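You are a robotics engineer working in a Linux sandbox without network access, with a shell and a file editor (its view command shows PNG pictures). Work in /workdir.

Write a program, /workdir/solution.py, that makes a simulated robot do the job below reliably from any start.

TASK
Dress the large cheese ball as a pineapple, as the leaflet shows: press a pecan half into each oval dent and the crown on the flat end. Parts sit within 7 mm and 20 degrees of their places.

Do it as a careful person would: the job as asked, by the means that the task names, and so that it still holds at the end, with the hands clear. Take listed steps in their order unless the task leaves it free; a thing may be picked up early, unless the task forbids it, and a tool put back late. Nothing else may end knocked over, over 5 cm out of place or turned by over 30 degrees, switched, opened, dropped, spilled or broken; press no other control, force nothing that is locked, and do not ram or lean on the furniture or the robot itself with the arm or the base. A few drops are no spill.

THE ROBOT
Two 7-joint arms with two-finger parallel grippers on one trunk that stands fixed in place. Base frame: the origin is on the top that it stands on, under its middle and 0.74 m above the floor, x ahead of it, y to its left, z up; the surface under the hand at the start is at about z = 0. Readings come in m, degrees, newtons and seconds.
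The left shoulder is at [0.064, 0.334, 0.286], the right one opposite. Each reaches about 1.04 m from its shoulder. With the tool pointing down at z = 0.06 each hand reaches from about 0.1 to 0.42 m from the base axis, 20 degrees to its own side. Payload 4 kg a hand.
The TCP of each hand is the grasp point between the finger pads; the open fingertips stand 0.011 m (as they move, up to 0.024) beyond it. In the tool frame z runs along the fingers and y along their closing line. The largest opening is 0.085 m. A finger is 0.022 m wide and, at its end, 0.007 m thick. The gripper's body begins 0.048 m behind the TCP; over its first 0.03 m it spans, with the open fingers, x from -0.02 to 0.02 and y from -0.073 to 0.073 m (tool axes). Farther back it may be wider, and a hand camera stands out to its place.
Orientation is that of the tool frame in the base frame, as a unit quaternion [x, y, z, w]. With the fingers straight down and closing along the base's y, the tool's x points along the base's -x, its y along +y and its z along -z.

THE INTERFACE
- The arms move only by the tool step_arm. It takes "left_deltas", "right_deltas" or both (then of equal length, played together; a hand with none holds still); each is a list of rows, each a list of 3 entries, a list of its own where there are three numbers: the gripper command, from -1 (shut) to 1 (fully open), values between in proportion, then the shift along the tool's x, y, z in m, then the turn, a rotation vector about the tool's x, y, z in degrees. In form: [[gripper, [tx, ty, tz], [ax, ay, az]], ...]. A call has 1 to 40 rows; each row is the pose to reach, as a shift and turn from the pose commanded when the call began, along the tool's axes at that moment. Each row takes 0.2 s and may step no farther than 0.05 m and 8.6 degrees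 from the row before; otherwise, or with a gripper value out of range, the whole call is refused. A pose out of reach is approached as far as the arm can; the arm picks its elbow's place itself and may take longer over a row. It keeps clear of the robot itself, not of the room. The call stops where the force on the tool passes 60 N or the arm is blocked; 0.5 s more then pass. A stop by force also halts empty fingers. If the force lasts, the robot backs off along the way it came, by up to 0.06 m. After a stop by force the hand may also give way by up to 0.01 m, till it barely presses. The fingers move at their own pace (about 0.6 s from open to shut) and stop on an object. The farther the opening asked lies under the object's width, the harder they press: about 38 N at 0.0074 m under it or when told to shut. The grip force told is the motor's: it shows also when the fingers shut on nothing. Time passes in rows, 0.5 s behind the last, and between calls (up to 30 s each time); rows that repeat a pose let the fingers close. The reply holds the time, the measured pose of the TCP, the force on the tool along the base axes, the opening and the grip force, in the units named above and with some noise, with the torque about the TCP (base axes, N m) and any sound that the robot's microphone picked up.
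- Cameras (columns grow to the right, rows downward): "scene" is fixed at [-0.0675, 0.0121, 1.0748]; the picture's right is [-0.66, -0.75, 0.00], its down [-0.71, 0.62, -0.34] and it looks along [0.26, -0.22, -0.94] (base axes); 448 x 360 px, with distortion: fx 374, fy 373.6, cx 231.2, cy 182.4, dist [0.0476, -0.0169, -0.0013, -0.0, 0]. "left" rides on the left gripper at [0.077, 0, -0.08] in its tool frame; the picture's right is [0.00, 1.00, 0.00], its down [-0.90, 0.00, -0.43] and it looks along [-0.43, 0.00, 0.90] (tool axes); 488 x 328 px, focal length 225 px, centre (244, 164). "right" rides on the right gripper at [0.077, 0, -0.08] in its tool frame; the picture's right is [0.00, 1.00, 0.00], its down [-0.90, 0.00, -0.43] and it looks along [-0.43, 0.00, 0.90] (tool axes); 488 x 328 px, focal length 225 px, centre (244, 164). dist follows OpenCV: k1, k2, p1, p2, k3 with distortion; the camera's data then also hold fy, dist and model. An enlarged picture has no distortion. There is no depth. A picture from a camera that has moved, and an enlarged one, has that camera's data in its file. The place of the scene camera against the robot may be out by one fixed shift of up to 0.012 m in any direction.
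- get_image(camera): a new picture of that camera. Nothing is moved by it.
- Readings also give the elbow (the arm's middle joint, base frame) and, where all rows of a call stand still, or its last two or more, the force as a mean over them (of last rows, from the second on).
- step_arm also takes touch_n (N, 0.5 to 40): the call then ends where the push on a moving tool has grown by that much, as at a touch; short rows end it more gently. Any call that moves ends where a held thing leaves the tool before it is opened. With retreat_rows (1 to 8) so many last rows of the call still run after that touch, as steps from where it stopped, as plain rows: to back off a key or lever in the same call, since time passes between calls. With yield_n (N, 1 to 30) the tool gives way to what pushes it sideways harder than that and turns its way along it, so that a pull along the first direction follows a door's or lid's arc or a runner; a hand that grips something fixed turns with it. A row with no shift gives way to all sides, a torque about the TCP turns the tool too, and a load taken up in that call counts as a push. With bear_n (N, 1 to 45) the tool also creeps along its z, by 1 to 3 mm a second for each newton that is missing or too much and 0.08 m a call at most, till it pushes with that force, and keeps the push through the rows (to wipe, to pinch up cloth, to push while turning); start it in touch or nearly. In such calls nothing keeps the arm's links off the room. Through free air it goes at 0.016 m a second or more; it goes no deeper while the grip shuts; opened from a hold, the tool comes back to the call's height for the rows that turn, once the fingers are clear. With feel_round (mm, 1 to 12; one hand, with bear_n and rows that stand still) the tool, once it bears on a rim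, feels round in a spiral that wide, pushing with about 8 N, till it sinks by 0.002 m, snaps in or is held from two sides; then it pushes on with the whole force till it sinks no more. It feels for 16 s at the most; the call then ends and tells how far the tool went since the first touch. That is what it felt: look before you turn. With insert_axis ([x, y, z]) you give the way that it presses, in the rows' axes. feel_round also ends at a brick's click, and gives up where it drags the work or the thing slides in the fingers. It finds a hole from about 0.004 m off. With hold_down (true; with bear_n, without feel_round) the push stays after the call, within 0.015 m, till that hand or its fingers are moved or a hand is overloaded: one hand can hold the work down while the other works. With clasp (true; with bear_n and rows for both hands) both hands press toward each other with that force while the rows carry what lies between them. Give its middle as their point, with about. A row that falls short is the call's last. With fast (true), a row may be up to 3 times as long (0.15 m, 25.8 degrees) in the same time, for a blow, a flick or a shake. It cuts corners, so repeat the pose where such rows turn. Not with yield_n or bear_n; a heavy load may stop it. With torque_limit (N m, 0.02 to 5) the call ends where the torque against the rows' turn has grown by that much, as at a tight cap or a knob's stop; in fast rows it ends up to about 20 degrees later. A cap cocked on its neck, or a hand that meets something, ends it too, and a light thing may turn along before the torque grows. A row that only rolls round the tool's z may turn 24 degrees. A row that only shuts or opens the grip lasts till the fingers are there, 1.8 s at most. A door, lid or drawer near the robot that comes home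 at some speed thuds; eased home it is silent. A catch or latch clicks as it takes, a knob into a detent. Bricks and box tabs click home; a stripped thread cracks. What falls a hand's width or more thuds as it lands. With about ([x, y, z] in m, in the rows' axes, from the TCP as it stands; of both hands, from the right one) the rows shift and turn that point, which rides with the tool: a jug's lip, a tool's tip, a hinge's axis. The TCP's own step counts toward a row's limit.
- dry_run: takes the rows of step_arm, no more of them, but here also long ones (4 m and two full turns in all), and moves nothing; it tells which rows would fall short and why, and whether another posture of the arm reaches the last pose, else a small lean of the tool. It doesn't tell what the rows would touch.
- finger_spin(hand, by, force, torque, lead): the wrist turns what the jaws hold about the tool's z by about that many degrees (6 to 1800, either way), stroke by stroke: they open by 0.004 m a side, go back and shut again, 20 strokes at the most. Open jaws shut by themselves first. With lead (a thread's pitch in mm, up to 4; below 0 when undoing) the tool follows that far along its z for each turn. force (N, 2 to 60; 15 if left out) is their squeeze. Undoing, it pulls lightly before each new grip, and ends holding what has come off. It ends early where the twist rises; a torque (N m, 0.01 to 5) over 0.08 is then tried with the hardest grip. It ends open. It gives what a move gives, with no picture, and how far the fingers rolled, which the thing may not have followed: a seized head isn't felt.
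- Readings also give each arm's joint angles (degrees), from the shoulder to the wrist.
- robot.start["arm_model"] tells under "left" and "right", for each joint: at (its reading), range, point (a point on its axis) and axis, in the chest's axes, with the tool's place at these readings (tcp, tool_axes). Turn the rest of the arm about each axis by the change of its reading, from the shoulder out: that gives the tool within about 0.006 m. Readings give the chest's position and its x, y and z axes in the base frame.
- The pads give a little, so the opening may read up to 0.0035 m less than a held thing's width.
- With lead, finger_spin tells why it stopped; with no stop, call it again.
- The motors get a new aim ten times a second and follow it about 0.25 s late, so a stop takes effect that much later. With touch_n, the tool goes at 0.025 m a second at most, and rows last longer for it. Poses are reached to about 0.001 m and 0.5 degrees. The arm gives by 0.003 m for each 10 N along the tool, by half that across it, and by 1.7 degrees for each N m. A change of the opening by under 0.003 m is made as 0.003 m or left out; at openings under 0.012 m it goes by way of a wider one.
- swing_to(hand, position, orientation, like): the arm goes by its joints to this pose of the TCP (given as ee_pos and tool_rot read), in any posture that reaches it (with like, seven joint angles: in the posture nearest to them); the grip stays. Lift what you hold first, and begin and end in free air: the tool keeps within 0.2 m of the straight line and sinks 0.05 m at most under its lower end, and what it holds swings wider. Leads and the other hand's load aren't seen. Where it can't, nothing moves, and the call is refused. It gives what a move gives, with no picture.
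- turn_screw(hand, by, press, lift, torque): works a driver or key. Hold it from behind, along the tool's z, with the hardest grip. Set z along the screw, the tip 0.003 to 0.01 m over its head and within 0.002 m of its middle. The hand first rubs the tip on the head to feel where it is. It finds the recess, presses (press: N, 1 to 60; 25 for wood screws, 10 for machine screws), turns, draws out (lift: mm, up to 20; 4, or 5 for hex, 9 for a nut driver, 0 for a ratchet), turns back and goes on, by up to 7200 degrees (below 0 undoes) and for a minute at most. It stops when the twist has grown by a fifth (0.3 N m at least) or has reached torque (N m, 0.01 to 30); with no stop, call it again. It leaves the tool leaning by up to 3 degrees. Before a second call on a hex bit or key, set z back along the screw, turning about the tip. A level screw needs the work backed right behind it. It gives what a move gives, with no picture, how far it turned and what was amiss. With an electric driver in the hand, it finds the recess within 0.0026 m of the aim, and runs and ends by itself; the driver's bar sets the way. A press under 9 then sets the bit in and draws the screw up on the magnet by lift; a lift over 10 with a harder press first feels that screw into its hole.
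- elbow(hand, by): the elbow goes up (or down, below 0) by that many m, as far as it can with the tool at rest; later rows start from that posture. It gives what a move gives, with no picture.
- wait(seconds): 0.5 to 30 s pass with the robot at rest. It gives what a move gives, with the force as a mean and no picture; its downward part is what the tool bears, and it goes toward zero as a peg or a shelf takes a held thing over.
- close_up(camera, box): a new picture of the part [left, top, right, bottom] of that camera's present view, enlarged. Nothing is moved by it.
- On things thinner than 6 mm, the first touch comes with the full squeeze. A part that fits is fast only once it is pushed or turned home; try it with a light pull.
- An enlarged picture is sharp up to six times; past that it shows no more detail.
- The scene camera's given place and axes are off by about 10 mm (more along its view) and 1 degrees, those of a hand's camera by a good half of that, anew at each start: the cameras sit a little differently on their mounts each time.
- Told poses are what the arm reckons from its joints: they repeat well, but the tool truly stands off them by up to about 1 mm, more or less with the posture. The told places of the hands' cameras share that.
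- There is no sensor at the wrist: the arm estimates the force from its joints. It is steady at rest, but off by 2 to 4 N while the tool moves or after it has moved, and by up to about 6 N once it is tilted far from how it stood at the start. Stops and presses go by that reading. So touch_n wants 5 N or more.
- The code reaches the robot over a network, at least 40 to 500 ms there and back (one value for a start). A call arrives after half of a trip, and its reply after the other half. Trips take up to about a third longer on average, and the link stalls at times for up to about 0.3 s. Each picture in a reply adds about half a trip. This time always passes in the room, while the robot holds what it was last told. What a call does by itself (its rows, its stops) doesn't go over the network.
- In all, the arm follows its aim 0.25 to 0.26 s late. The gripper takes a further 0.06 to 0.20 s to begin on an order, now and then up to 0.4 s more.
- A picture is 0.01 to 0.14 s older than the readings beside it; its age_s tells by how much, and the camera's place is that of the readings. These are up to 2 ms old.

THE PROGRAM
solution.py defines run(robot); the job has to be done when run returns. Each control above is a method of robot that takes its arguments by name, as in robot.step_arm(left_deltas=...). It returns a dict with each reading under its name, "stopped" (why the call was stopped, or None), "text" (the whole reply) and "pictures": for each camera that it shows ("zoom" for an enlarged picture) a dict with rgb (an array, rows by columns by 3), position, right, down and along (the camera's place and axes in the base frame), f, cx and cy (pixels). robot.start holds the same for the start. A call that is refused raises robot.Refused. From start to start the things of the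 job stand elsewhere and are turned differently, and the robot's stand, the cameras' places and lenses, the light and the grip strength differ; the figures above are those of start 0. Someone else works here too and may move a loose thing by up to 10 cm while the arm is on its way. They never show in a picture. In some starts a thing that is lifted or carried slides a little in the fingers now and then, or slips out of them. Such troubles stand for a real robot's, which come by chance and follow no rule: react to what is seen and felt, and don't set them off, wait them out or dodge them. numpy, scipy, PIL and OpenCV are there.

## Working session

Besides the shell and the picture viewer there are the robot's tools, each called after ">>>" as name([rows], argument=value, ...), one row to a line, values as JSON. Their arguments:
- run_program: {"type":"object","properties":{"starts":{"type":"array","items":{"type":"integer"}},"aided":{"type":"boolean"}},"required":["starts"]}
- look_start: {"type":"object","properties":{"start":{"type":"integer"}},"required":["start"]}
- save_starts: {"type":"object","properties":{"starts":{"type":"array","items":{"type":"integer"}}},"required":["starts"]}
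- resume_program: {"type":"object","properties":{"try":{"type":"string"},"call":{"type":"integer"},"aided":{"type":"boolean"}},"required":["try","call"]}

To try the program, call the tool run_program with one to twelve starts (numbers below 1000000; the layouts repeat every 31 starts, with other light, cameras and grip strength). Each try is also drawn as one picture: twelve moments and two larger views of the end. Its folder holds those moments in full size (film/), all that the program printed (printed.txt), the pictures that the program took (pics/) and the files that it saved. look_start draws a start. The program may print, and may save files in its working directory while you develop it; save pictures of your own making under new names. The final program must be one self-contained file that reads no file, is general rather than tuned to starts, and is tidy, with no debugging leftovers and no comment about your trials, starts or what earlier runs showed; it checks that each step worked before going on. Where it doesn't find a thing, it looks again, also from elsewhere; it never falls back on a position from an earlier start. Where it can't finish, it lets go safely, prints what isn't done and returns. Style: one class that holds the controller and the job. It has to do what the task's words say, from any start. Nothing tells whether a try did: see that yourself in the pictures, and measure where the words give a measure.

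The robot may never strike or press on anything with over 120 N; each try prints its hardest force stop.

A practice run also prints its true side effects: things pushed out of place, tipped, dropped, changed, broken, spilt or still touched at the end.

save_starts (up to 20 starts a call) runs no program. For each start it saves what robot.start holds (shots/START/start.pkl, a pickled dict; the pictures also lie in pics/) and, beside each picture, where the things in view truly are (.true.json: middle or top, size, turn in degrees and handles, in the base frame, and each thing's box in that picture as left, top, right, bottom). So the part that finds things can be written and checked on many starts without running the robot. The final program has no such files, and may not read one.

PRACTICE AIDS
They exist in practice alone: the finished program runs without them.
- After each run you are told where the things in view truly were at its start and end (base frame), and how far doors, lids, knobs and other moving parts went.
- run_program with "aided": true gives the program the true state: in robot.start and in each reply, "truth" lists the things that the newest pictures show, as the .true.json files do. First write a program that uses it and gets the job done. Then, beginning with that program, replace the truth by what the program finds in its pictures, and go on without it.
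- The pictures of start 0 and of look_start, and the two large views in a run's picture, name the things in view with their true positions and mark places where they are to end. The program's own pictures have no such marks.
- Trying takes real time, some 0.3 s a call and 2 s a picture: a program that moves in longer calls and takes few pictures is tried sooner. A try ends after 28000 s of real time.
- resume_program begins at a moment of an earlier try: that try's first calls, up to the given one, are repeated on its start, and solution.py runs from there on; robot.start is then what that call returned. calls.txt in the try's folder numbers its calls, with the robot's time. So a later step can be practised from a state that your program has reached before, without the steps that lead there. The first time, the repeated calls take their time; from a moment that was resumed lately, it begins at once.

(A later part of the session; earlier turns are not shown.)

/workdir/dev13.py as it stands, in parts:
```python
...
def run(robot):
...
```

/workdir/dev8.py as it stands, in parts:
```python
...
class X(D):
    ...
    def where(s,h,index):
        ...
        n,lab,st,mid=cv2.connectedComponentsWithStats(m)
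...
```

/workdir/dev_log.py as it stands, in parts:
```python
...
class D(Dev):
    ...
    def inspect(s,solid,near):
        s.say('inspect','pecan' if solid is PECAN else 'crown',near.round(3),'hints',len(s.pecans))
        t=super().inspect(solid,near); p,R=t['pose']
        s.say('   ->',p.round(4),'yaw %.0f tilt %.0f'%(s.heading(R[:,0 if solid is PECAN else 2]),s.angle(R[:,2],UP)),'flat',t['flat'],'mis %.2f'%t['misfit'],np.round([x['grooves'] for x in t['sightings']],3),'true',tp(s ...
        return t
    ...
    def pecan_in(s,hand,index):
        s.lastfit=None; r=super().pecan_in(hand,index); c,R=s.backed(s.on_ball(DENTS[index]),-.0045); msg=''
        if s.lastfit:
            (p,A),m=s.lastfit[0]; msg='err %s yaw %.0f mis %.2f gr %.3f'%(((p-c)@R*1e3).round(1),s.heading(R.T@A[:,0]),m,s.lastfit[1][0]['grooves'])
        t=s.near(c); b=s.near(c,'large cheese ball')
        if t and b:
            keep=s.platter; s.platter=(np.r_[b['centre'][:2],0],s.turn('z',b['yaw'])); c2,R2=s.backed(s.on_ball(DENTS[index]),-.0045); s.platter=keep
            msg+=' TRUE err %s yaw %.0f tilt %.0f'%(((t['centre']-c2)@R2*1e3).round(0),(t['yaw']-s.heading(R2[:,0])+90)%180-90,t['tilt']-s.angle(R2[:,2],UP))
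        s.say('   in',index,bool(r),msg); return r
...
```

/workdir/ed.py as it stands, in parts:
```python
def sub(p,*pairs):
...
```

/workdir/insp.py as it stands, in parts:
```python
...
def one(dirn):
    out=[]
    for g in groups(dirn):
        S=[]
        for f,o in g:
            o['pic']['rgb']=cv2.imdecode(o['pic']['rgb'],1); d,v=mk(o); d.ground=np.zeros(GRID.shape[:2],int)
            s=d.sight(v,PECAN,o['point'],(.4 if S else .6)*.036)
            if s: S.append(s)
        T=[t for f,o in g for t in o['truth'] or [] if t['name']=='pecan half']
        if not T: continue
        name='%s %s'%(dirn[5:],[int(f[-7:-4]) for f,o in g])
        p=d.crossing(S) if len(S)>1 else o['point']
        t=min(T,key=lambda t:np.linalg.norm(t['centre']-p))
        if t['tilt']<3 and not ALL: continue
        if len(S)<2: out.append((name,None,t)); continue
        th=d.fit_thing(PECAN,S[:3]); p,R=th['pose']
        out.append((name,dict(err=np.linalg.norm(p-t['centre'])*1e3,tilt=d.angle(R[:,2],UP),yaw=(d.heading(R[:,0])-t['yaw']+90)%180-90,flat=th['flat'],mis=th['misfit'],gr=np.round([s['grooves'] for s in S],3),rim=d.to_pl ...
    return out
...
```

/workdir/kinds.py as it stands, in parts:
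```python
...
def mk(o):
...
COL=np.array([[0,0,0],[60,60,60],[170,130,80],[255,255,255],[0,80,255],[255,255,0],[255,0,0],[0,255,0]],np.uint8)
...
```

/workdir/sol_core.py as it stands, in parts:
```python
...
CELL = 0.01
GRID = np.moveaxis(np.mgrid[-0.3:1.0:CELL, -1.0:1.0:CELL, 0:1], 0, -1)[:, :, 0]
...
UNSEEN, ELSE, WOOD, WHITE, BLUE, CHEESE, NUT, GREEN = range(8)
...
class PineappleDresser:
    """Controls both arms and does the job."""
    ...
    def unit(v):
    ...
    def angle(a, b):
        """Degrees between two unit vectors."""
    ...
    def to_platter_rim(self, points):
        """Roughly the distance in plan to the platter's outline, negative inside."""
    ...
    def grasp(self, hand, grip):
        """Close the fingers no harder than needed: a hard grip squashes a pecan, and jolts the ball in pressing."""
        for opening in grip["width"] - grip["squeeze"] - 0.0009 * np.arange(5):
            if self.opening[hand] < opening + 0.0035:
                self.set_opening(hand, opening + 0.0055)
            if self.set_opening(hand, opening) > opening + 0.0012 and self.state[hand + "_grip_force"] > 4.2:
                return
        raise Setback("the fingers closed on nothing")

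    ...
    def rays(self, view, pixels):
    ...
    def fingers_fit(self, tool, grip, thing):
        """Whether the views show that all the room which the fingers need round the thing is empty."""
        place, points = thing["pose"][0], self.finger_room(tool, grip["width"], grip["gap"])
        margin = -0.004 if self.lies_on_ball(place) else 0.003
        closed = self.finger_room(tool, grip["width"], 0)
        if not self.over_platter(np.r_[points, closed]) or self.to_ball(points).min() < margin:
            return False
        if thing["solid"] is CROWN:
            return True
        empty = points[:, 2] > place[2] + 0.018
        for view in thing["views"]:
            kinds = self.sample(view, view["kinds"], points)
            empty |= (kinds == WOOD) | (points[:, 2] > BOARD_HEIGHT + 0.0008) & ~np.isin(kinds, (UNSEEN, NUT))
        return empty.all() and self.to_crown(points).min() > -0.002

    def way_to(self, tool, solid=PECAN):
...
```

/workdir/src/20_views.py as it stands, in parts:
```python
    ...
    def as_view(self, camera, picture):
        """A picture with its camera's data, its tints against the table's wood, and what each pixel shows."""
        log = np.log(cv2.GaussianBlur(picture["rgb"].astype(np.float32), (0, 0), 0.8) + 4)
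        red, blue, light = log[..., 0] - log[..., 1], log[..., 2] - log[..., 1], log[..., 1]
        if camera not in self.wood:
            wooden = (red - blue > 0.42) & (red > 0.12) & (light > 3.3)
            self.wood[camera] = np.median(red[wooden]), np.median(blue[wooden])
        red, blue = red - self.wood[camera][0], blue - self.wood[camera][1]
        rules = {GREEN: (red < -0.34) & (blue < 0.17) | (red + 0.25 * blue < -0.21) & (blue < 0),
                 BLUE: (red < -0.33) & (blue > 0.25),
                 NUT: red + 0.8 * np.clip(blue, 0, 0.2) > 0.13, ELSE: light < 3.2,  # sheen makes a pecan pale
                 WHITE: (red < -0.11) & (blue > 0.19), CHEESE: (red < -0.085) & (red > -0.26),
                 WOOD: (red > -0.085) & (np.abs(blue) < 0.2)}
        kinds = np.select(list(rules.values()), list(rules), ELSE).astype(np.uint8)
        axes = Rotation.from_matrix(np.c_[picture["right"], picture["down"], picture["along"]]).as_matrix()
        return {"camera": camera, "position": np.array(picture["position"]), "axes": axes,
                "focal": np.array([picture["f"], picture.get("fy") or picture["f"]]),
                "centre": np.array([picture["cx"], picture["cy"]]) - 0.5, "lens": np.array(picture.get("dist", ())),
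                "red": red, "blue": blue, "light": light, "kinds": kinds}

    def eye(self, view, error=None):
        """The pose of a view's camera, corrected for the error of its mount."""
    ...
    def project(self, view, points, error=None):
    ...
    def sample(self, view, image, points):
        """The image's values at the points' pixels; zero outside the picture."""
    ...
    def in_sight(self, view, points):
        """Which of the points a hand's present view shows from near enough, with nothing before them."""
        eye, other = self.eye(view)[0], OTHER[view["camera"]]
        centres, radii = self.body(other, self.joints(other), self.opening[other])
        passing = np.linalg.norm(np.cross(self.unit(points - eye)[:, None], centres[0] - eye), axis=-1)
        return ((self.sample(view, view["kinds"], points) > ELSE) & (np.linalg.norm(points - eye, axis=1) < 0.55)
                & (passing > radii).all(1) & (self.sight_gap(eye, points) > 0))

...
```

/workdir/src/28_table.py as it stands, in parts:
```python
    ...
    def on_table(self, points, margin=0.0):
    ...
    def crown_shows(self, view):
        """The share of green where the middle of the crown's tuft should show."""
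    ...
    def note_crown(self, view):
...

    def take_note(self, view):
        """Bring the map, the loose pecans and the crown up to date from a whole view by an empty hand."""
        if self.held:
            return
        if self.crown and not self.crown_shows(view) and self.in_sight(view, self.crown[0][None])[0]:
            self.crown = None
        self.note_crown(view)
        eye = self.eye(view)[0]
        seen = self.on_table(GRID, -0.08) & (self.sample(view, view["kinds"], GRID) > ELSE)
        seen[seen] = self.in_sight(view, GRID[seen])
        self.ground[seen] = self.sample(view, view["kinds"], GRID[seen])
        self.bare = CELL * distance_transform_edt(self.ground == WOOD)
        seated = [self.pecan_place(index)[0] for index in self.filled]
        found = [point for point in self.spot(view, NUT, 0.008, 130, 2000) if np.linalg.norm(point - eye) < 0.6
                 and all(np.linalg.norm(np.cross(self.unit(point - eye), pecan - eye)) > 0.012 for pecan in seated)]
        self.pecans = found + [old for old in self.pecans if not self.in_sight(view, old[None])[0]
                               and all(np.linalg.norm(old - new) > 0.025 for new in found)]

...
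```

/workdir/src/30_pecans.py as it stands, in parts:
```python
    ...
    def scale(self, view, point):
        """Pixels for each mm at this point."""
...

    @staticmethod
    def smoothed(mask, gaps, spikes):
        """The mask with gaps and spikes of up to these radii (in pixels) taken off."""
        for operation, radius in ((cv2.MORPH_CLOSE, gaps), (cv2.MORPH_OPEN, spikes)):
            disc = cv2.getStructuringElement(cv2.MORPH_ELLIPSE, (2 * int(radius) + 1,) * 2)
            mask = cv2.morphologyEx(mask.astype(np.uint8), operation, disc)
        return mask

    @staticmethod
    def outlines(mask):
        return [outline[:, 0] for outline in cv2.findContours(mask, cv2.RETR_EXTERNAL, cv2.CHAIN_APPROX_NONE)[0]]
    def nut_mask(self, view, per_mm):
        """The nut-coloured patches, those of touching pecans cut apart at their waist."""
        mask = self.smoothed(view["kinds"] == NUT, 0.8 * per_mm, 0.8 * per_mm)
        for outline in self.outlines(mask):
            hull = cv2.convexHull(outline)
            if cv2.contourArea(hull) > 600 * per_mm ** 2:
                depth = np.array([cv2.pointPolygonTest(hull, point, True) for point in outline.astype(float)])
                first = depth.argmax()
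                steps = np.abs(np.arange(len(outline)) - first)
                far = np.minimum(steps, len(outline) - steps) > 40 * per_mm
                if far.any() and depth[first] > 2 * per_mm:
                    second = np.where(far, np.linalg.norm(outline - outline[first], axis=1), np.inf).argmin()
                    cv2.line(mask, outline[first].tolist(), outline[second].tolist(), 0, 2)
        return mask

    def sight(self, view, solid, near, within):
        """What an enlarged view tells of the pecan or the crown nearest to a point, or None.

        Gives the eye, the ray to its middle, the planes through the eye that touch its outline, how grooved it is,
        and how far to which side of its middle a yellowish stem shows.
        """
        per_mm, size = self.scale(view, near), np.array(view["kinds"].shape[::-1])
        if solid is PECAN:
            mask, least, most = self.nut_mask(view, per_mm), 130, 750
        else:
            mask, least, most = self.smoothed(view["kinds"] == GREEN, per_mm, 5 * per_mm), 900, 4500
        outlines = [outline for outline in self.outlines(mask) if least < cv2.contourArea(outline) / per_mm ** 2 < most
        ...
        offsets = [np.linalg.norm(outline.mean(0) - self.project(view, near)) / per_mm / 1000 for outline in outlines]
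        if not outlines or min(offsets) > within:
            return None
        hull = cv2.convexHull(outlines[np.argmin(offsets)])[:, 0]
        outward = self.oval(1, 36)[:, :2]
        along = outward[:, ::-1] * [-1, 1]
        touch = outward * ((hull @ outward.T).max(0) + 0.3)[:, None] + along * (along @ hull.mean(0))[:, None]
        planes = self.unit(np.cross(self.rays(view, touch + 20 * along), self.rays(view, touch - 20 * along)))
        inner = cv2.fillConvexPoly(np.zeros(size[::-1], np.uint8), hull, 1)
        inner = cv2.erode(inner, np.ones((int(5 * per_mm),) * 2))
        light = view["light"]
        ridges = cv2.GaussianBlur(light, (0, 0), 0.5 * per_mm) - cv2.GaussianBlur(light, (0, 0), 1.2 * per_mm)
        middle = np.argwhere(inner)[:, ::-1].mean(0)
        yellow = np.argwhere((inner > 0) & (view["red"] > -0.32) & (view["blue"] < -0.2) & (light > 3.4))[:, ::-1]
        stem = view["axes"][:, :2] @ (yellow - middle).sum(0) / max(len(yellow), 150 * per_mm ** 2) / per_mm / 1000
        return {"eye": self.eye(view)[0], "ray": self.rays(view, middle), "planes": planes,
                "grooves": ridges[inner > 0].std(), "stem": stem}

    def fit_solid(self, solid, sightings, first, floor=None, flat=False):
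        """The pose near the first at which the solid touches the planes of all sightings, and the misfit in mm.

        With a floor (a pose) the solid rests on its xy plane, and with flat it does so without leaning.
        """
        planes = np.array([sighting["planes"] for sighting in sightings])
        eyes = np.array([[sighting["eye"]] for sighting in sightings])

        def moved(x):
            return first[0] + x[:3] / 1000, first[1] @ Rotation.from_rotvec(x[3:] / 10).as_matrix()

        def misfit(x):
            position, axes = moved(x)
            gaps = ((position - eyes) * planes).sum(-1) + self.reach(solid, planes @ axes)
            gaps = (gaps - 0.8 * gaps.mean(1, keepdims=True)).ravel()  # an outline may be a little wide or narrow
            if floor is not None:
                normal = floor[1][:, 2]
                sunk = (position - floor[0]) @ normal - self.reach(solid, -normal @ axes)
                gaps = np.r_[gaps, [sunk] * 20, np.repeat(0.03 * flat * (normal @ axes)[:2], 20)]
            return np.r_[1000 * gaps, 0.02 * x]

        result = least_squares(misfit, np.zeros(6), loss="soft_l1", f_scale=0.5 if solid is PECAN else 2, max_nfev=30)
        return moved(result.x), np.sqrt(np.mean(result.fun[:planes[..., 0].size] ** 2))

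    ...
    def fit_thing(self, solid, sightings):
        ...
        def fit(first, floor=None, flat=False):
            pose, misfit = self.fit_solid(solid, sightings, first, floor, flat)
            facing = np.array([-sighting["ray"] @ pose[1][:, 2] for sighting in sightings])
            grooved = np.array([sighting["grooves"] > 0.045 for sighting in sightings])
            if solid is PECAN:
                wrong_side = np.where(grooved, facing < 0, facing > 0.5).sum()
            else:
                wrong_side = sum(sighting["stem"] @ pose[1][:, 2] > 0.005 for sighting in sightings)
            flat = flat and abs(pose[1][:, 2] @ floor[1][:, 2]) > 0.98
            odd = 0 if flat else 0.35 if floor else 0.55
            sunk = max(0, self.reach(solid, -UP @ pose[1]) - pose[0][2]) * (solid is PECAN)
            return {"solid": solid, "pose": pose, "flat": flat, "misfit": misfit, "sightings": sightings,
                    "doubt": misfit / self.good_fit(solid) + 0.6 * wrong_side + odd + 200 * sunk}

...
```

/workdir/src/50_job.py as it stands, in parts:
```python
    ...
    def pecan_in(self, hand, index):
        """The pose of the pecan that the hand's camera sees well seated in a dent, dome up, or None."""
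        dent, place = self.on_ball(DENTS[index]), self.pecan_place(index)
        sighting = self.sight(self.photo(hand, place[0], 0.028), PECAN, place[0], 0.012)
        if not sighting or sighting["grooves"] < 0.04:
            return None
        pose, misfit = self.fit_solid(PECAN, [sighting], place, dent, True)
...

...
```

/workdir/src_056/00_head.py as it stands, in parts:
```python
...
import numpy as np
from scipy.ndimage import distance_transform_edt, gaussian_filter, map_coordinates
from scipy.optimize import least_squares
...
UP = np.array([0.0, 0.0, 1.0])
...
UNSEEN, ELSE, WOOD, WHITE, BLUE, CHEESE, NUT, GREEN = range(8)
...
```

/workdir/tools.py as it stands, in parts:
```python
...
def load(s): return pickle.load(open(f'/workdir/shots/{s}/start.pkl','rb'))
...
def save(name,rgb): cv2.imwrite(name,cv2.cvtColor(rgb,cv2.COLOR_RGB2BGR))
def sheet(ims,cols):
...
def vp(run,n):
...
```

View /workdir/v/a.png

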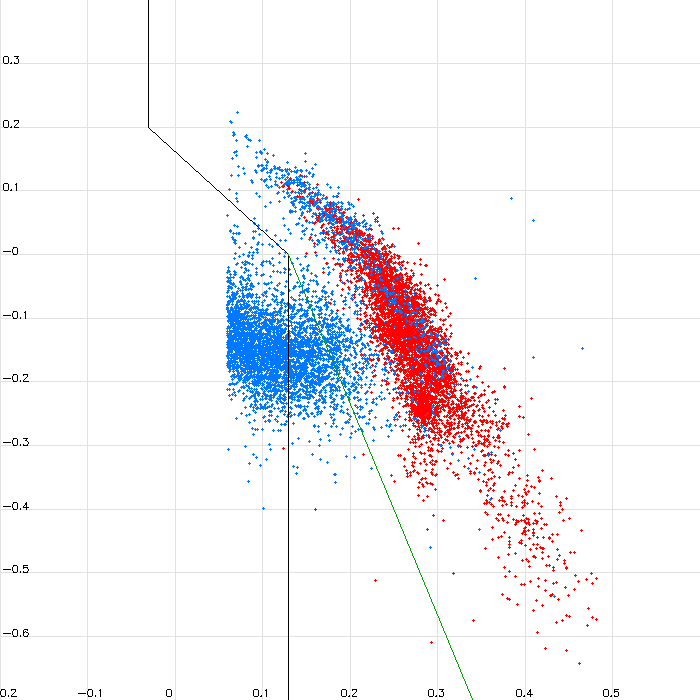

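```bash
cd /workdir && python3 - <<'E'
from ed import sub
sub('src/20_views.py',('''NUT: red + 0.8 * np.clip(blue, 0, 0.2) > 0.13, ELSE: light < 3.2,  # sheen makes a pecan pale
''','''NUT: red > np.interp(blue, (-0.2, 0, 0.2), (0.19, 0.13, -0.03)), ELSE: light < 3.2,
'''))
sub('src/30_pecans.py',
('''        mask = self.smoothed(view["kinds"] == NUT, 0.8 * per_mm, 0.8 * per_mm)
''','''        mask = self.smoothed(view["kinds"] == NUT, 0.8 * per_mm, 2.5 * per_mm)
'''),
('''        """The mask with gaps and spikes of up to these radii (in pixels) taken off."""
        for operation, radius in ((cv2.MORPH_CLOSE, gaps), (cv2.MORPH_OPEN, spikes)):
            disc = cv2.getStructuringElement(cv2.MORPH_ELLIPSE, (2 * int(radius) + 1,) * 2)
            mask = cv2.morphologyEx(mask.astype(np.uint8), operation, disc)
        return mask
''','''        """The mask without its holes, and with gaps and spikes of up to these radii (in pixels) taken off."""
        gaps, spikes = (cv2.getStructuringElement(cv2.MORPH_ELLIPSE, (2 * int(r) + 1,) * 2) for r in (gaps, spikes))
        mask = binary_fill_holes(cv2.morphologyEx(mask.astype(np.uint8), cv2.MORPH_CLOSE, gaps))
        return cv2.morphologyEx(mask.astype(np.uint8), cv2.MORPH_OPEN, spikes)
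'''))
sub('src/00_head.py',("from scipy.ndimage import distance","from scipy.ndimage import binary_fill_holes, distance"))
E
./mk.sh dev13.py; cat > groove.py <<'E'
from kinds import *
from multiprocessing import Pool
def one(f):
    o=pickle.load(open(f,'rb'))
    if o['radius'] not in (0.036,0.028) or not o['truth']: return []
    T=[t for t in o['truth'] if t['name']=='pecan half']
    if not T: return []
    t=min(T,key=lambda t:np.linalg.norm(t['centre']-o['point']))
    if t['tilt']<45 and hash(f)%4: return []
    o['pic']['rgb']=cv2.imdecode(o['pic']['rgb'],1); d,v=mk(o); c=np.array(t['centre']); pm=d.scale(v,c)
    m=d.nut_mask(v,pm); px=d.project(v,c)
    O=[x for x in d.outlines(m) if 130<cv2.contourArea(x)/pm**2<750 and np.linalg.norm(x.mean(0)-px)<5*pm]
    if not O: return []
    inner=cv2.erode(cv2.fillConvexPoly(np.zeros_like(m),cv2.convexHull(O[0]),1),np.ones((int(5*pm),)*2))>0
    L=v['light']; g=lambda s:cv2.GaussianBlur(L,(0,0),s*pm)
    r=(g(.5)-g(1.2))[inner]; r2=(g(.8)-g(2))[inner]
    k=cv2.getStructuringElement(cv2.MORPH_ELLIPSE,(2*int(2.5*pm)+1,)*2); L5=g(.4)
    Lm=np.where(cv2.fillConvexPoly(np.zeros_like(m),cv2.convexHull(O[0]),1)>0,L5,0).astype(np.float32)
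    bh=(cv2.morphologyEx(Lm,cv2.MORPH_CLOSE,k)-Lm)[inner]
    lean=d.angle(d.unit(d.eye(v)[0]-c),UP)
    return [(f,t['tilt'],lean,r.std(),np.median(np.abs(r)),np.percentile(np.abs(r),30),np.percentile(bh,80),bh.mean(),np.percentile(bh,70))]
if __name__=='__main__':
    F=sorted(glob.glob('runs/05[137]_start*/v*.pkl')+glob.glob('runs/04[0-5]_start*/v*.pkl'))
    R=sum(Pool(2).map(one,F,50),[]); pickle.dump(R,open('v/gr.pkl','wb'))
    A=np.array([r[1:] for r in R]); up=A[A[:,0]<45]; dn=A[A[:,0]>140]; print(len(up),len(dn))
    for k,n in enumerate(['std','med','p30','bh80','bhmean','bh70']):
        print(n,np.percentile(up[:,2+k],[0,1,3,10,50]).round(3),np.percentile(dn[:,2+k],[50,90,97,99,100]).round(3))
E
time python3 groove.py
```

```text
667 636
std [0.028 0.058 0.073 0.086 0.124] [0.026 0.07  0.098 0.112 0.144]
med [0.021 0.04  0.049 0.06  0.096] [0.011 0.02  0.055 0.073 0.08 ]
p30 [0.012 0.022 0.027 0.035 0.06 ] [0.006 0.01  0.036 0.044 0.05 ]
bh80 [0.068 0.149 0.199 0.277 0.516] [0.03  0.043 0.241 0.394 0.429]
bhmean [0.03  0.083 0.101 0.134 0.253] [0.017 0.026 0.118 0.199 0.212]
bh70 [0.037 0.088 0.126 0.182 0.4  ] [0.023 0.035 0.148 0.253 0.311]
real	0m50.604s
user	0m46.376s
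sys	0m7.828s
```

```bash
cd /workdir && python3 - <<'E'
from tools import *
R=pickle.load(open('v/gr.pkl','rb')); ims=[]
A=sorted([r for r in R if r[1]>140 and r[6]>.07],key=lambda r:r[6]); B=sorted([r for r in R if r[1]<45 and r[6]<.17],key=lambda r:r[6])
print(len(A),len(B))
for r in A[:18]+A[18::4][:6]+B[:12]:
    o=pickle.load(open(r[0],'rb')); im=cv2.imdecode(o['pic']['rgb'],1)[30:-30,80:-80]
    im=cv2.resize(np.clip(im*1.3,0,255).astype(np.uint8),(180,147),interpolation=cv2.INTER_AREA); cv2.putText(im,'%d %.2f'%(r[1],r[6]),(2,12),0,.45,(255,0,255),1); ims.append(im)
save('v/a.png',sheet(ims,6))
E
```

```text
31 9
```

View /workdir/v/a.png

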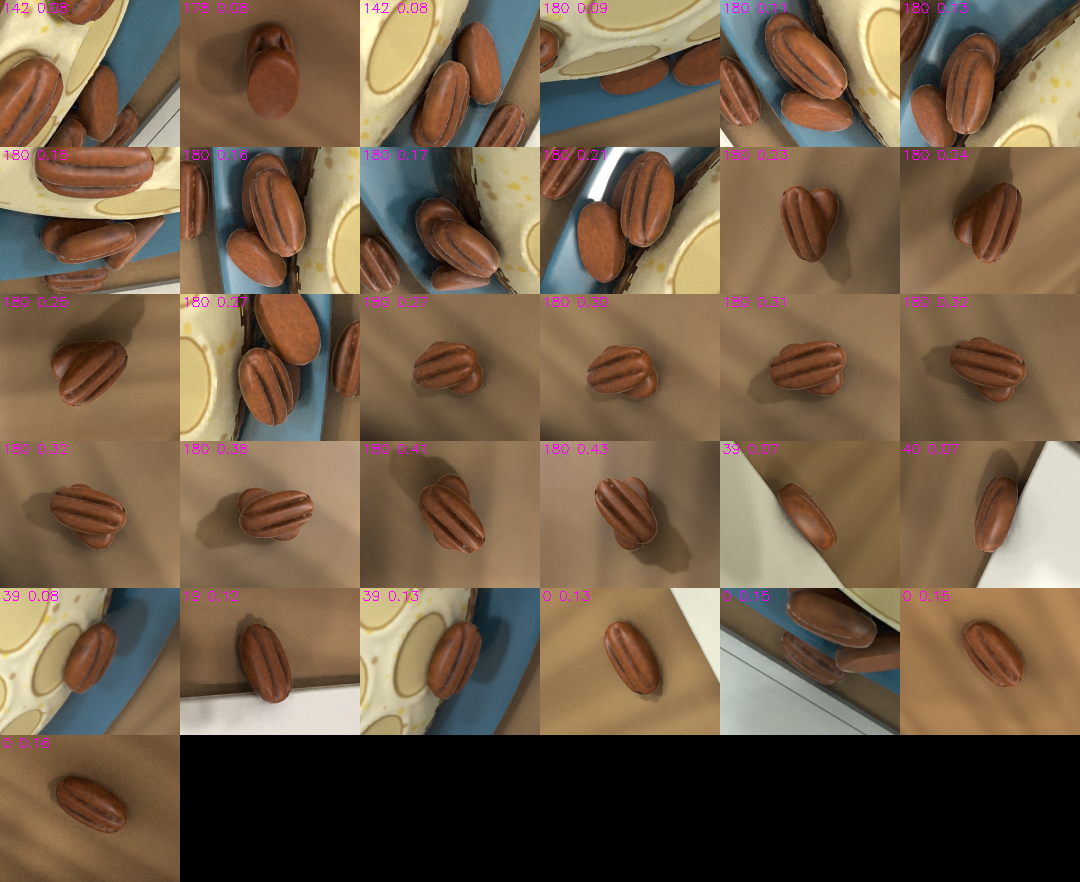

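```bash
cd /workdir && python3 - <<'E'
from ed import sub
import pickle
R=pickle.load(open('v/gr.pkl','rb'))
print([r[0][5:] for r in R if r[1]>140 and r[6]>.22])
sub('src/30_pecans.py',
(("        inner = cv2.fillConvexPoly(","    def fit_solid("),'''        inside = cv2.fillConvexPoly(np.zeros(size[::-1], np.uint8), hull, 1)
        inner = cv2.erode(inside, np.ones((int(5 * per_mm),) * 2)) > 0
        light = cv2.GaussianBlur(view["light"], (0, 0), 0.4 * per_mm) * inside
        hollows = cv2.morphologyEx(light, cv2.MORPH_BLACKHAT, self.disc(2.5 * per_mm))
        middle = np.argwhere(inner)[:, ::-1].mean(0)
        yellow = np.argwhere(inner & (view["red"] > -0.32) & (view["blue"] < -0.2) & (light > 3.4))[:, ::-1]
        stem = view["axes"][:, :2] @ (yellow - middle).sum(0) / max(len(yellow), 150 * per_mm ** 2) / per_mm / 1000
        return {"eye": self.eye(view)[0], "ray": self.rays(view, middle), "planes": planes,
                "grooved": np.percentile(hollows[inner], 80) > 0.085, "stem": stem}

'''),
(('    @staticmethod\n    def smoothed','    @staticmethod\n    def outlines'),'''    @staticmethod
    def disc(radius):
        return cv2.getStructuringElement(cv2.MORPH_ELLIPSE, (2 * int(radius) + 1,) * 2)

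    def smoothed(self, mask, gaps, spikes):
        """The mask without its holes, and with gaps and spikes of up to these radii (in pixels) taken off."""
        mask = binary_fill_holes(cv2.morphologyEx(mask.astype(np.uint8), cv2.MORPH_CLOSE, self.disc(gaps)))
        return cv2.morphologyEx(mask.astype(np.uint8), cv2.MORPH_OPEN, self.disc(spikes))

'''),
('sighting["grooves"] > 0.045','sighting["grooved"]'),
("how grooved it is,","whether it is grooved,"))
sub('src/50_job.py',('if not sighting or sighting["grooves"] < 0.04:','if not sighting or not sighting["grooved"]:'))
E
sed -i "s/np.round(\[x\['grooves'\] for x in t\['sightings'\]\],3)/[int(x['grooved']) for x in t['sightings']]/; s/s.lastfit\[1\]\[0\]\['grooves'\]/s.lastfit[1][0]['grooved']/" dev_log.py; sed -i "s/np.round(\[s\['grooves'\] for s in S\],3)/[int(s['grooved']) for s in S]/" insp.py; ./mk.sh dev13.py;  python3 insp.py '05[17]_*'
```

```text
['044_start0/v1039.pkl', '044_start0/v1040.pkl', '044_start0/v1041.pkl', '044_start0/v1598.pkl', '044_start0/v1599.pkl', '044_start0/v1600.pkl', '044_start0/v1746.pkl', '044_start0/v1747.pkl', '044_start0/v2873.pkl', '044_start0/v2874.pkl', '044_start0/v298.pkl', '044_start0/v299.pkl', '044_start0/v3165.pkl', '044_start0/v3166.pkl', '044_start0/v437.pkl', '044_start0/v438.pkl', '044_start0/v646.pkl', '044_start0/v647.pkl', '044_start0/v710.pkl', '044_start0/v711.pkl', '051_start2/v438.pkl']
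051_start0 [135, 136, 137] err 1.1 tilt 124/113 yaw 2 mis 1.22 rim -14 False [1, 0, 0] 0.016
051_start0 [221, 222, 223, 224] err 1.0 tilt 180/180 yaw 3 mis 0.82 rim 10 True [0, 0, 0, 0] 0.005
051_start0 [232, 233, 234] err 1.3 tilt 167/180 yaw 1 mis 0.54 rim 10 False [0, 0, 0] 0.005
051_start0 [379, 380] NONE [0.439, -0.204, 0.016] 99
051_start0 [440, 441, 442, 443] err 1.1 tilt 180/180 yaw 3 mis 0.85 rim 10 True [0, 0, 0, 0] 0.005
051_start13 [203, 204, 205] err 2.7 tilt 123/90 yaw -1 mis 0.60 rim -24 False [0, 0, 0] 0.016
051_start13 [207, 208, 209] err 2.5 tilt 110/90 yaw -1 mis 0.83 rim -24 False [0, 1, 0] 0.016
051_start13 [314, 315, 316] err 2.8 tilt 131/90 yaw -4 mis 1.02 rim -25 False [0, 0, 0] 0.016
051_start13 [345, 346, 347] err 2.9 tilt 82/90 yaw -0 mis 0.63 rim -24 False [0, 0, 1] 0.016
051_start13 [356, 357, 358] err 1.9 tilt 119/90 yaw 1 mis 0.61 rim -23 False [0, 0, 0] 0.016
051_start2 [201, 202, 203] err 2.3 tilt 156/140 yaw 4 mis 1.47 rim -18 False [0, 1, 0] 0.017
051_start2 [227, 228, 229] NONE [0.49, -0.11, 0.013] 180
051_start2 [289, 290, 291] err 12.6 tilt 0/180 yaw -28 mis 7.40 rim -19 True [0, 1, 1] 0.013
051_start2 [381, 382] err 11.6 tilt 71/41 yaw -11 mis 9.16 rim -28 False [1, 0] 0.027
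051_start2 [390, 391, 392] err 21.7 tilt 39/41 yaw 13 mis 2.38 rim -24 False [1, 0] 0.027
051_start2 [410, 411] err 4.0 tilt 37/180 yaw 21 mis 2.14 rim -25 False [1, 1] 0.013
051_start2 [437, 438] err 6.8 tilt 56/180 yaw 19 mis 0.97 rim -24 False [1, 1] 0.013
051_start26 [192, 193, 194] err 1.4 tilt 86/90 yaw 4 mis 1.09 rim -22 False [0, 0, 0] 0.017
051_start26 [286, 287, 288] err 9.5 tilt 43/35 yaw -23 mis 3.47 rim -43 False [1, 1] 0.041
051_start26 [374, 375, 376] err 2.1 tilt 144/174 yaw -0 mis 2.79 rim -24 False [0, 0, 0] 0.013
051_start26 [433, 434, 435] err 1.9 tilt 138/150 yaw -1 mis 0.64 rim -11 False [0, 0, 0] 0.015
051_start26 [446, 447, 448] err 5.0 tilt 142/150 yaw -5 mis 1.44 rim -13 False [1, 0, 0] 0.015
051_start26 [484, 485, 486] err 2.2 tilt 145/174 yaw -1 mis 2.61 rim -24 False [0, 0, 0] 0.013
057_start13 [38, 39, 40] err 1.5 tilt 174/151 yaw -1 mis 0.37 rim -17 False [0, 0, 0] 0.015
057_start5 [107, 108] err 1.5 tilt 177/147 yaw -0 mis 0.19 rim -13 False [0, 0] 0.015
057_start5 [156, 157] err 2.1 tilt 167/151 yaw -1 mis 0.19 rim -18 False [0, 0] 0.015
26 of 114
```

```bash
cd /workdir && f(){ awk -v a=$2 -v b=$3 '{ if (match($0,/^\[[0-9]+/)) t=substr($0,2,RLENGTH-1)+0; if (t>=a && t<=b) print }' runs/057_start$1/log.txt | grep -v "match\|fit \[\|park\|lifted\|look_further\|=== dent\|locate_pl\|   at\|SWING" | cut -c1-150; }; f 5 388 664 | head -24; echo; f 0 105 350 | grep -B3 -A1 Setback; f 0 775 1033 | grep -B3 -A1 Setback; echo; f 13 123 826 | grep -B2 "slipped\|bare"
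```

```text
[388 c253 p99] MON dropped 11  | [-16. -88.  15.] yaw -2 tilt 147 | [-70.  53.  42.] yaw 5 tilt 39
recover dev [-0.1  0.1  0.7] F [ 0.1 -0.1  1.1] w 0.0315 gf 0.1 
[400 c263 p105] inspect pecan [0.097 0.062 0.008] hints 1
[411 c270 p108]    -> [0.1037 0.0594 0.0127] yaw 89 tilt 180 flat True mis 0.32 [0.021 0.02 ] true ([0.103, 0.06, 0.015], -90.0, 147)
[411 c270 p108] take right cost 4.5 gap 0.0060 w 0.0306 tilt 30 clear 0.010 
[434 c280 p109] put_down
[449 c288 p109] inspect pecan [0.46  0.32  0.006] hints 1
[455 c294 p112]    -> [0.4627 0.3237 0.0044] yaw 135 tilt 180 flat True mis 0.23 [0.013 0.031] true ([0.463, 0.324, 0.005], 135.0, 180)
[455 c294 p112] take left cost 4.3 gap 0.0060 w 0.0181 tilt 65 clear 0.008 
[481 c305 p113] put_down
[501 c315 p113] inspect pecan [ 0.58  -0.4    0.006] hints 1
[518 c323 p116]    -> [ 0.5723 -0.3937  0.0045] yaw 135 tilt 0 flat True mis 0.19 [0.104 0.104] true ([0.573, -0.394, 0.005], 135.0, 0)
[518 c323 p116] take right cost 0.0 gap 0.0060 w 0.0181 tilt 0 clear 0.060 
[531 c330 p117] put_down
[539 c336 p117] inspect pecan [ 0.54  -0.32   0.006] hints 1
[544 c341 p120]    -> [ 0.5401 -0.3204  0.0045] yaw -44 tilt 0 flat True mis 0.22 [0.097 0.086] true ([0.541, -0.321, 0.005], 135.0, 0)
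[544 c341 p120] take right cost 0.0 gap 0.0060 w 0.0181 tilt 0 clear 0.054 
[555 c348 p121] put_down
[563 c354 p121] inspect pecan [ 0.42  -0.4    0.006] hints 1
[569 c359 p124]    -> [ 0.4201 -0.4008  0.0047] yaw -45 tilt 0 flat True mis 0.25 [0.085 0.104] true ([0.421, -0.401, 0.005], 134.0, 0)
[569 c359 p124] take right cost 0.0 gap 0.0060 w 0.0181 tilt 0 clear 0.060 
[580 c366 p125] put_down
[588 c372 p125] inspect pecan [ 0.46  -0.32   0.006] hints 1
[594 c377 p128]    -> [ 0.4599 -0.3198  0.0046] yaw -45 tilt 0 flat True mis 0.20 [0.086 0.103] true ([0.46, -0.32, 0.005], 134.0, 0)

[184 c102 p39] inspect pecan [ 0.1   -0.16   0.006] hints 2
[200 c111 p43]    -> [ 0.1002 -0.1601  0.0042] yaw -44 tilt 180 flat True mis 0.30 [0.017 0.064 0.035] true ([0.1, -0.16, 0.005], -44.0, 180)
[200 c111 p43] take right cost 4.3 gap 0.0060 w 0.0181 tilt 65 clear 0.008 
Setback: it is not under the hand.
recover dev [-0.  -0.1 -0.2] F [ 2.5 -1.4 -1.6] w 0.0281 gf 0.0 
[208 c116 p45] inspect pecan [ 0.105 -0.165  0.008] hints 2
Setback: its shape is not seen clearly.
recover dev [ 0.3 -0.1  0.4] F [ 0.2  0.7 -0.3] w 0.0281 gf 0.0 
--
[253 c142 p52] inspect pecan [0.5   0.12  0.006] hints 2
[257 c147 p55]    -> [0.5    0.1204 0.0046] yaw 90 tilt 0 flat True mis 0.27 [0.111 0.082] true ([0.499, 0.121, 0.005], -90.0, 0)
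[257 c147 p55] take right cost 0.0 gap 0.0060 w 0.0181 tilt 0 clear 0.060 
Setback: it slipped out of the fingers.
recover dev [0. 0. 0.] F [1.1 0.  1.1] w 0.0133 gf 0.1 stopped (right hand): the held thing left the tool; the commanded pose is now the measured one
[270 c155 p56] inspect pecan [ 0.105 -0.163  0.008] hints 1
Setback: its shape is not seen clearly.
recover dev [ 0.7 -0.3 -0.3] F [-1.8  0.2 -0.1] w 0.0367 gf 0.1 
[792 c492 p175] inspect pecan [ 0.298 -0.198  0.035] hints 2
[806 c501 p179]    -> [ 0.2975 -0.1982  0.0381] yaw 87 tilt 43 flat False mis 0.37 [0.127 0.11  0.146] true ([0.299, -0.197, 0.038], 88.0, 35)
[806 c501 p179] take left cost 0.0 gap 0.0060 w 0.0181 tilt 43 clear 0.019 
Setback: it slipped out of the fingers.
recover dev [0. 0. 0.] F [-3.4 -0.7  0.9] w 0.013 gf 0.0 stopped in row 3 (left hand): the held thing left the tool; the commanded pose is now the mea

[779 c371 p124] take right cost 3.4 gap 0.0060 w 0.0306 tilt 25 clear 0.016 
[794 c380 p125] put_down
Setback: it slipped out of the fingers.
--
[813 c392 p131] take right cost 1.5 gap 0.0060 w 0.0306 tilt 1 clear 0.065 
[826 c399 p132] put_down
Setback: there is no bare spot within reach.
--
[826 c402 p135] MON end 
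[826 c402 p135] put_down
Setback: there is no bare spot within reach.
```

```bash
cd /workdir && cat > ground.py <<'E'
from kinds import *
class Fake:
    def __init__(s,start): s.start=start
def replay(run,upto):
    d=PineappleDresser(Fake(load(int(run.split('start')[1]))))
    for n in range(1,upto+1):
        o=vp(run,n) if os.path.exists('runs/%s/v%03d.pkl'%(run,n)) else None
        if not o or o['point'] is not None or o['camera']=='scene' or o['platter'] is None: continue
        d.wood,d.mount_error,d.platter,d.leaflet,d.filled,d.state=o['wood'],o['mount'],o['platter'],o['leaflet'],o['filled'],o['state']
        if d.state[o['camera']+'_grip_force']>3: continue
        d.take_note(d.as_view(o['camera'],o['pic']))
    im=COL[d.ground].copy(); im[d.bare>=.04]=(120,90,50); im[d.bare>=.065]=(0,120,0)
    for p in d.pecans: c=((p-GRID[0,0])[:2]/CELL).round().astype(int); im[c[0],c[1]]=(255,0,255)
    return cv2.resize(im[::-1,::-1],None,fx=2.8,fy=2.8,interpolation=0)
if __name__=='__main__':
    ims=[replay(*a) for a in (('057_start5',116),('057_start13',131),('057_start14',74))]
    pickle.dump(ims,open('v/g%s.pkl'%sys.argv[1],'wb'))
E
python3 ground.py 0; python3 - <<'E'
from ed import sub
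sub('src/20_views.py',
('''        return ((self.sample(view, view["kinds"], points) > ELSE) & (np.linalg.norm(points - eye, axis=1) < 0.55)
''','''        kinds = self.sample(view, view["kinds"], points)
        fingers = np.isin(kinds, (WHITE, CHEESE)) & (self.project(view, points)[:, 1] > view["centre"][1])
        return ((kinds > ELSE) & ~fingers & (np.linalg.norm(points - eye, axis=1) < 0.55)
'''))
sub('src/28_table.py',
(('''    def take_note(''','''        seated = ['''),'''    def take_note(self, view):
        """Bring the map up to date from a hand's whole view; if the hand is empty, also the crown and the pecans."""
        kinds = self.sample(view, view["kinds"], GRID)
        seen = self.on_table(GRID, -0.08) & (kinds == WOOD if self.held else kinds > ELSE)
        seen[seen] = self.in_sight(view, GRID[seen])
        kinds[(kinds == CHEESE) & (self.to_platter_rim(GRID) > 0)] = WOOD  # wood with a sheen on it
        self.ground[seen] = kinds[seen]
        self.bare = CELL * distance_transform_edt(self.ground == WOOD)
        if self.held:
            return
        if self.crown and not self.crown_shows(view) and self.in_sight(view, self.crown[0][None])[0]:
            self.crown = None
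        self.note_crown(view)
        eye = self.eye(view)[0]
'''))
E
./mk.sh dev13.py; python3 ground.py 1; python3 -c "
from tools import *
a,b=[pickle.load(open('v/g%d.pkl'%k,'rb')) for k in (0,1)]
save('v/a.png',sheet([x for p in zip(a,b) for x in p],2))"
```

```text
(no output)
```

View /workdir/v/a.png

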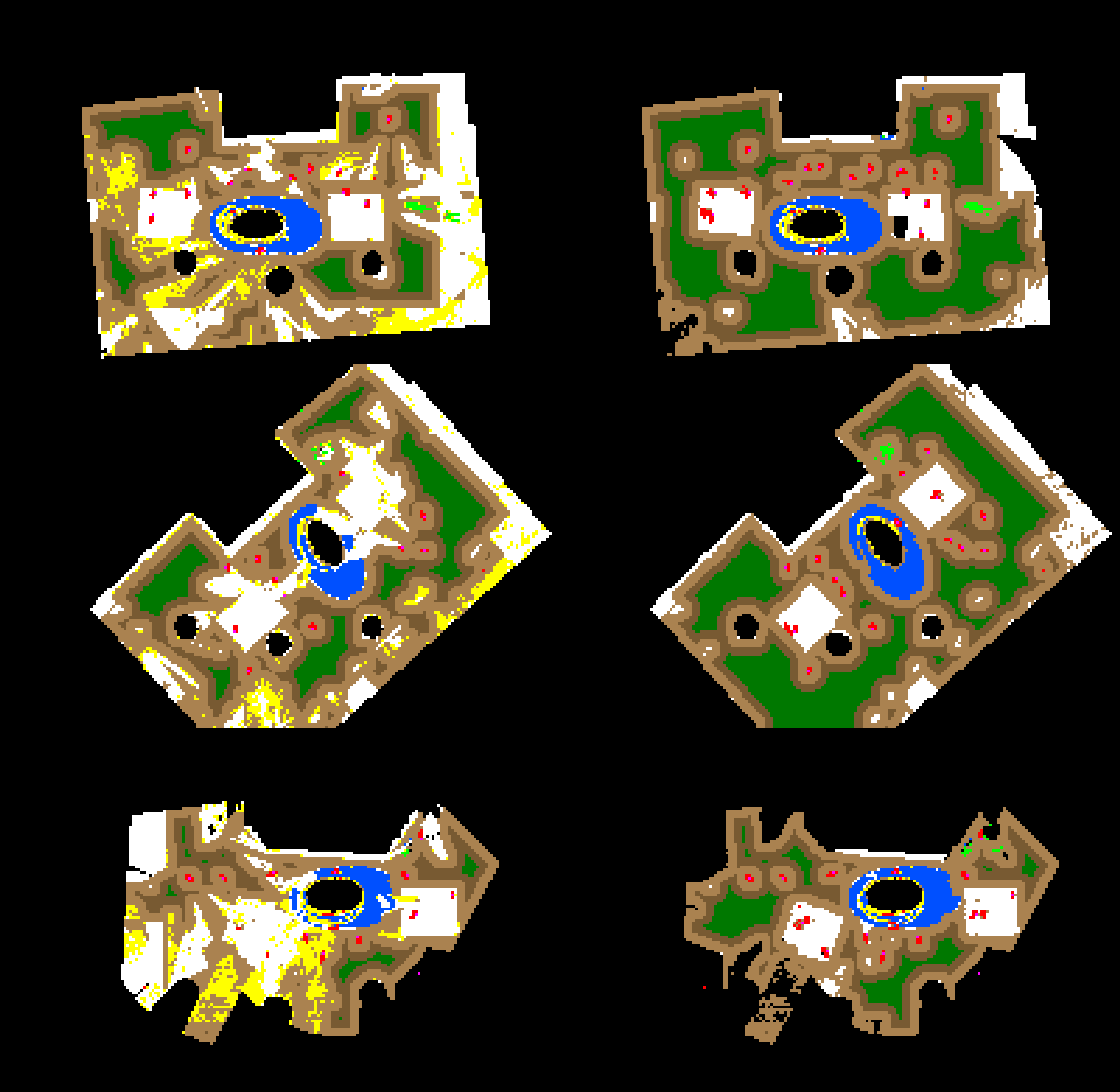

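>>> save_starts(starts=[31,32,33,34,35,36,37,38,39,40,41,42,43,44,45,46,47,48,49,50])

```text
shots/31: start.pkl, pics/000_scene.true.json, pics/000_right.true.json, pics/000_left.true.json
shots/32: start.pkl, pics/000_scene.true.json, pics/000_right.true.json, pics/000_left.true.json
shots/33: start.pkl, pics/000_scene.true.json, pics/000_right.true.json, pics/000_left.true.json
shots/34: start.pkl, pics/000_scene.true.json, pics/000_right.true.json, pics/000_left.true.json
shots/35: start.pkl, pics/000_scene.true.json, pics/000_right.true.json, pics/000_left.true.json
shots/36: start.pkl, pics/000_scene.true.json, pics/000_right.true.json, pics/000_left.true.json
shots/37: start.pkl, pics/000_scene.true.json, pics/000_right.true.json, pics/000_left.true.json
shots/38: start.pkl, pics/000_scene.true.json, pics/000_right.true.json, pics/000_left.true.json
shots/39: start.pkl, pics/000_scene.true.json, pics/000_right.true.json, pics/000_left.true.json
shots/40: start.pkl, pics/000_scene.true.json, pics/000_right.true.json, pics/000_left.true.json
shots/41: start.pkl, pics/000_scene.true.json, pics/000_right.true.json, pics/000_left.true.json
shots/42: start.pkl, pics/000_scene.true.json, pics/000_right.true.json, pics/000_left.true.json
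shots/43: start.pkl, pics/000_scene.true.json, pics/000_right.true.json, pics/000_left.true.json
shots/44: start.pkl, pics/000_scene.true.json, pics/000_right.true.json, pics/000_left.true.json
shots/45: start.pkl, pics/000_scene.true.json, pics/000_right.true.json, pics/000_left.true.json
shots/46: start.pkl, pics/000_scene.true.json, pics/000_right.true.json, pics/000_left.true.json
shots/47: start.pkl, pics/000_scene.true.json, pics/000_right.true.json, pics/000_left.true.json
shots/48: start.pkl, pics/000_scene.true.json, pics/000_right.true.json, pics/000_left.true.json
shots/49: start.pkl, pics/000_scene.true.json, pics/000_right.true.json, pics/000_left.true.json
shots/50: start.pkl, pics/000_scene.true.json, pics/000_right.true.json, pics/000_left.true.json
```

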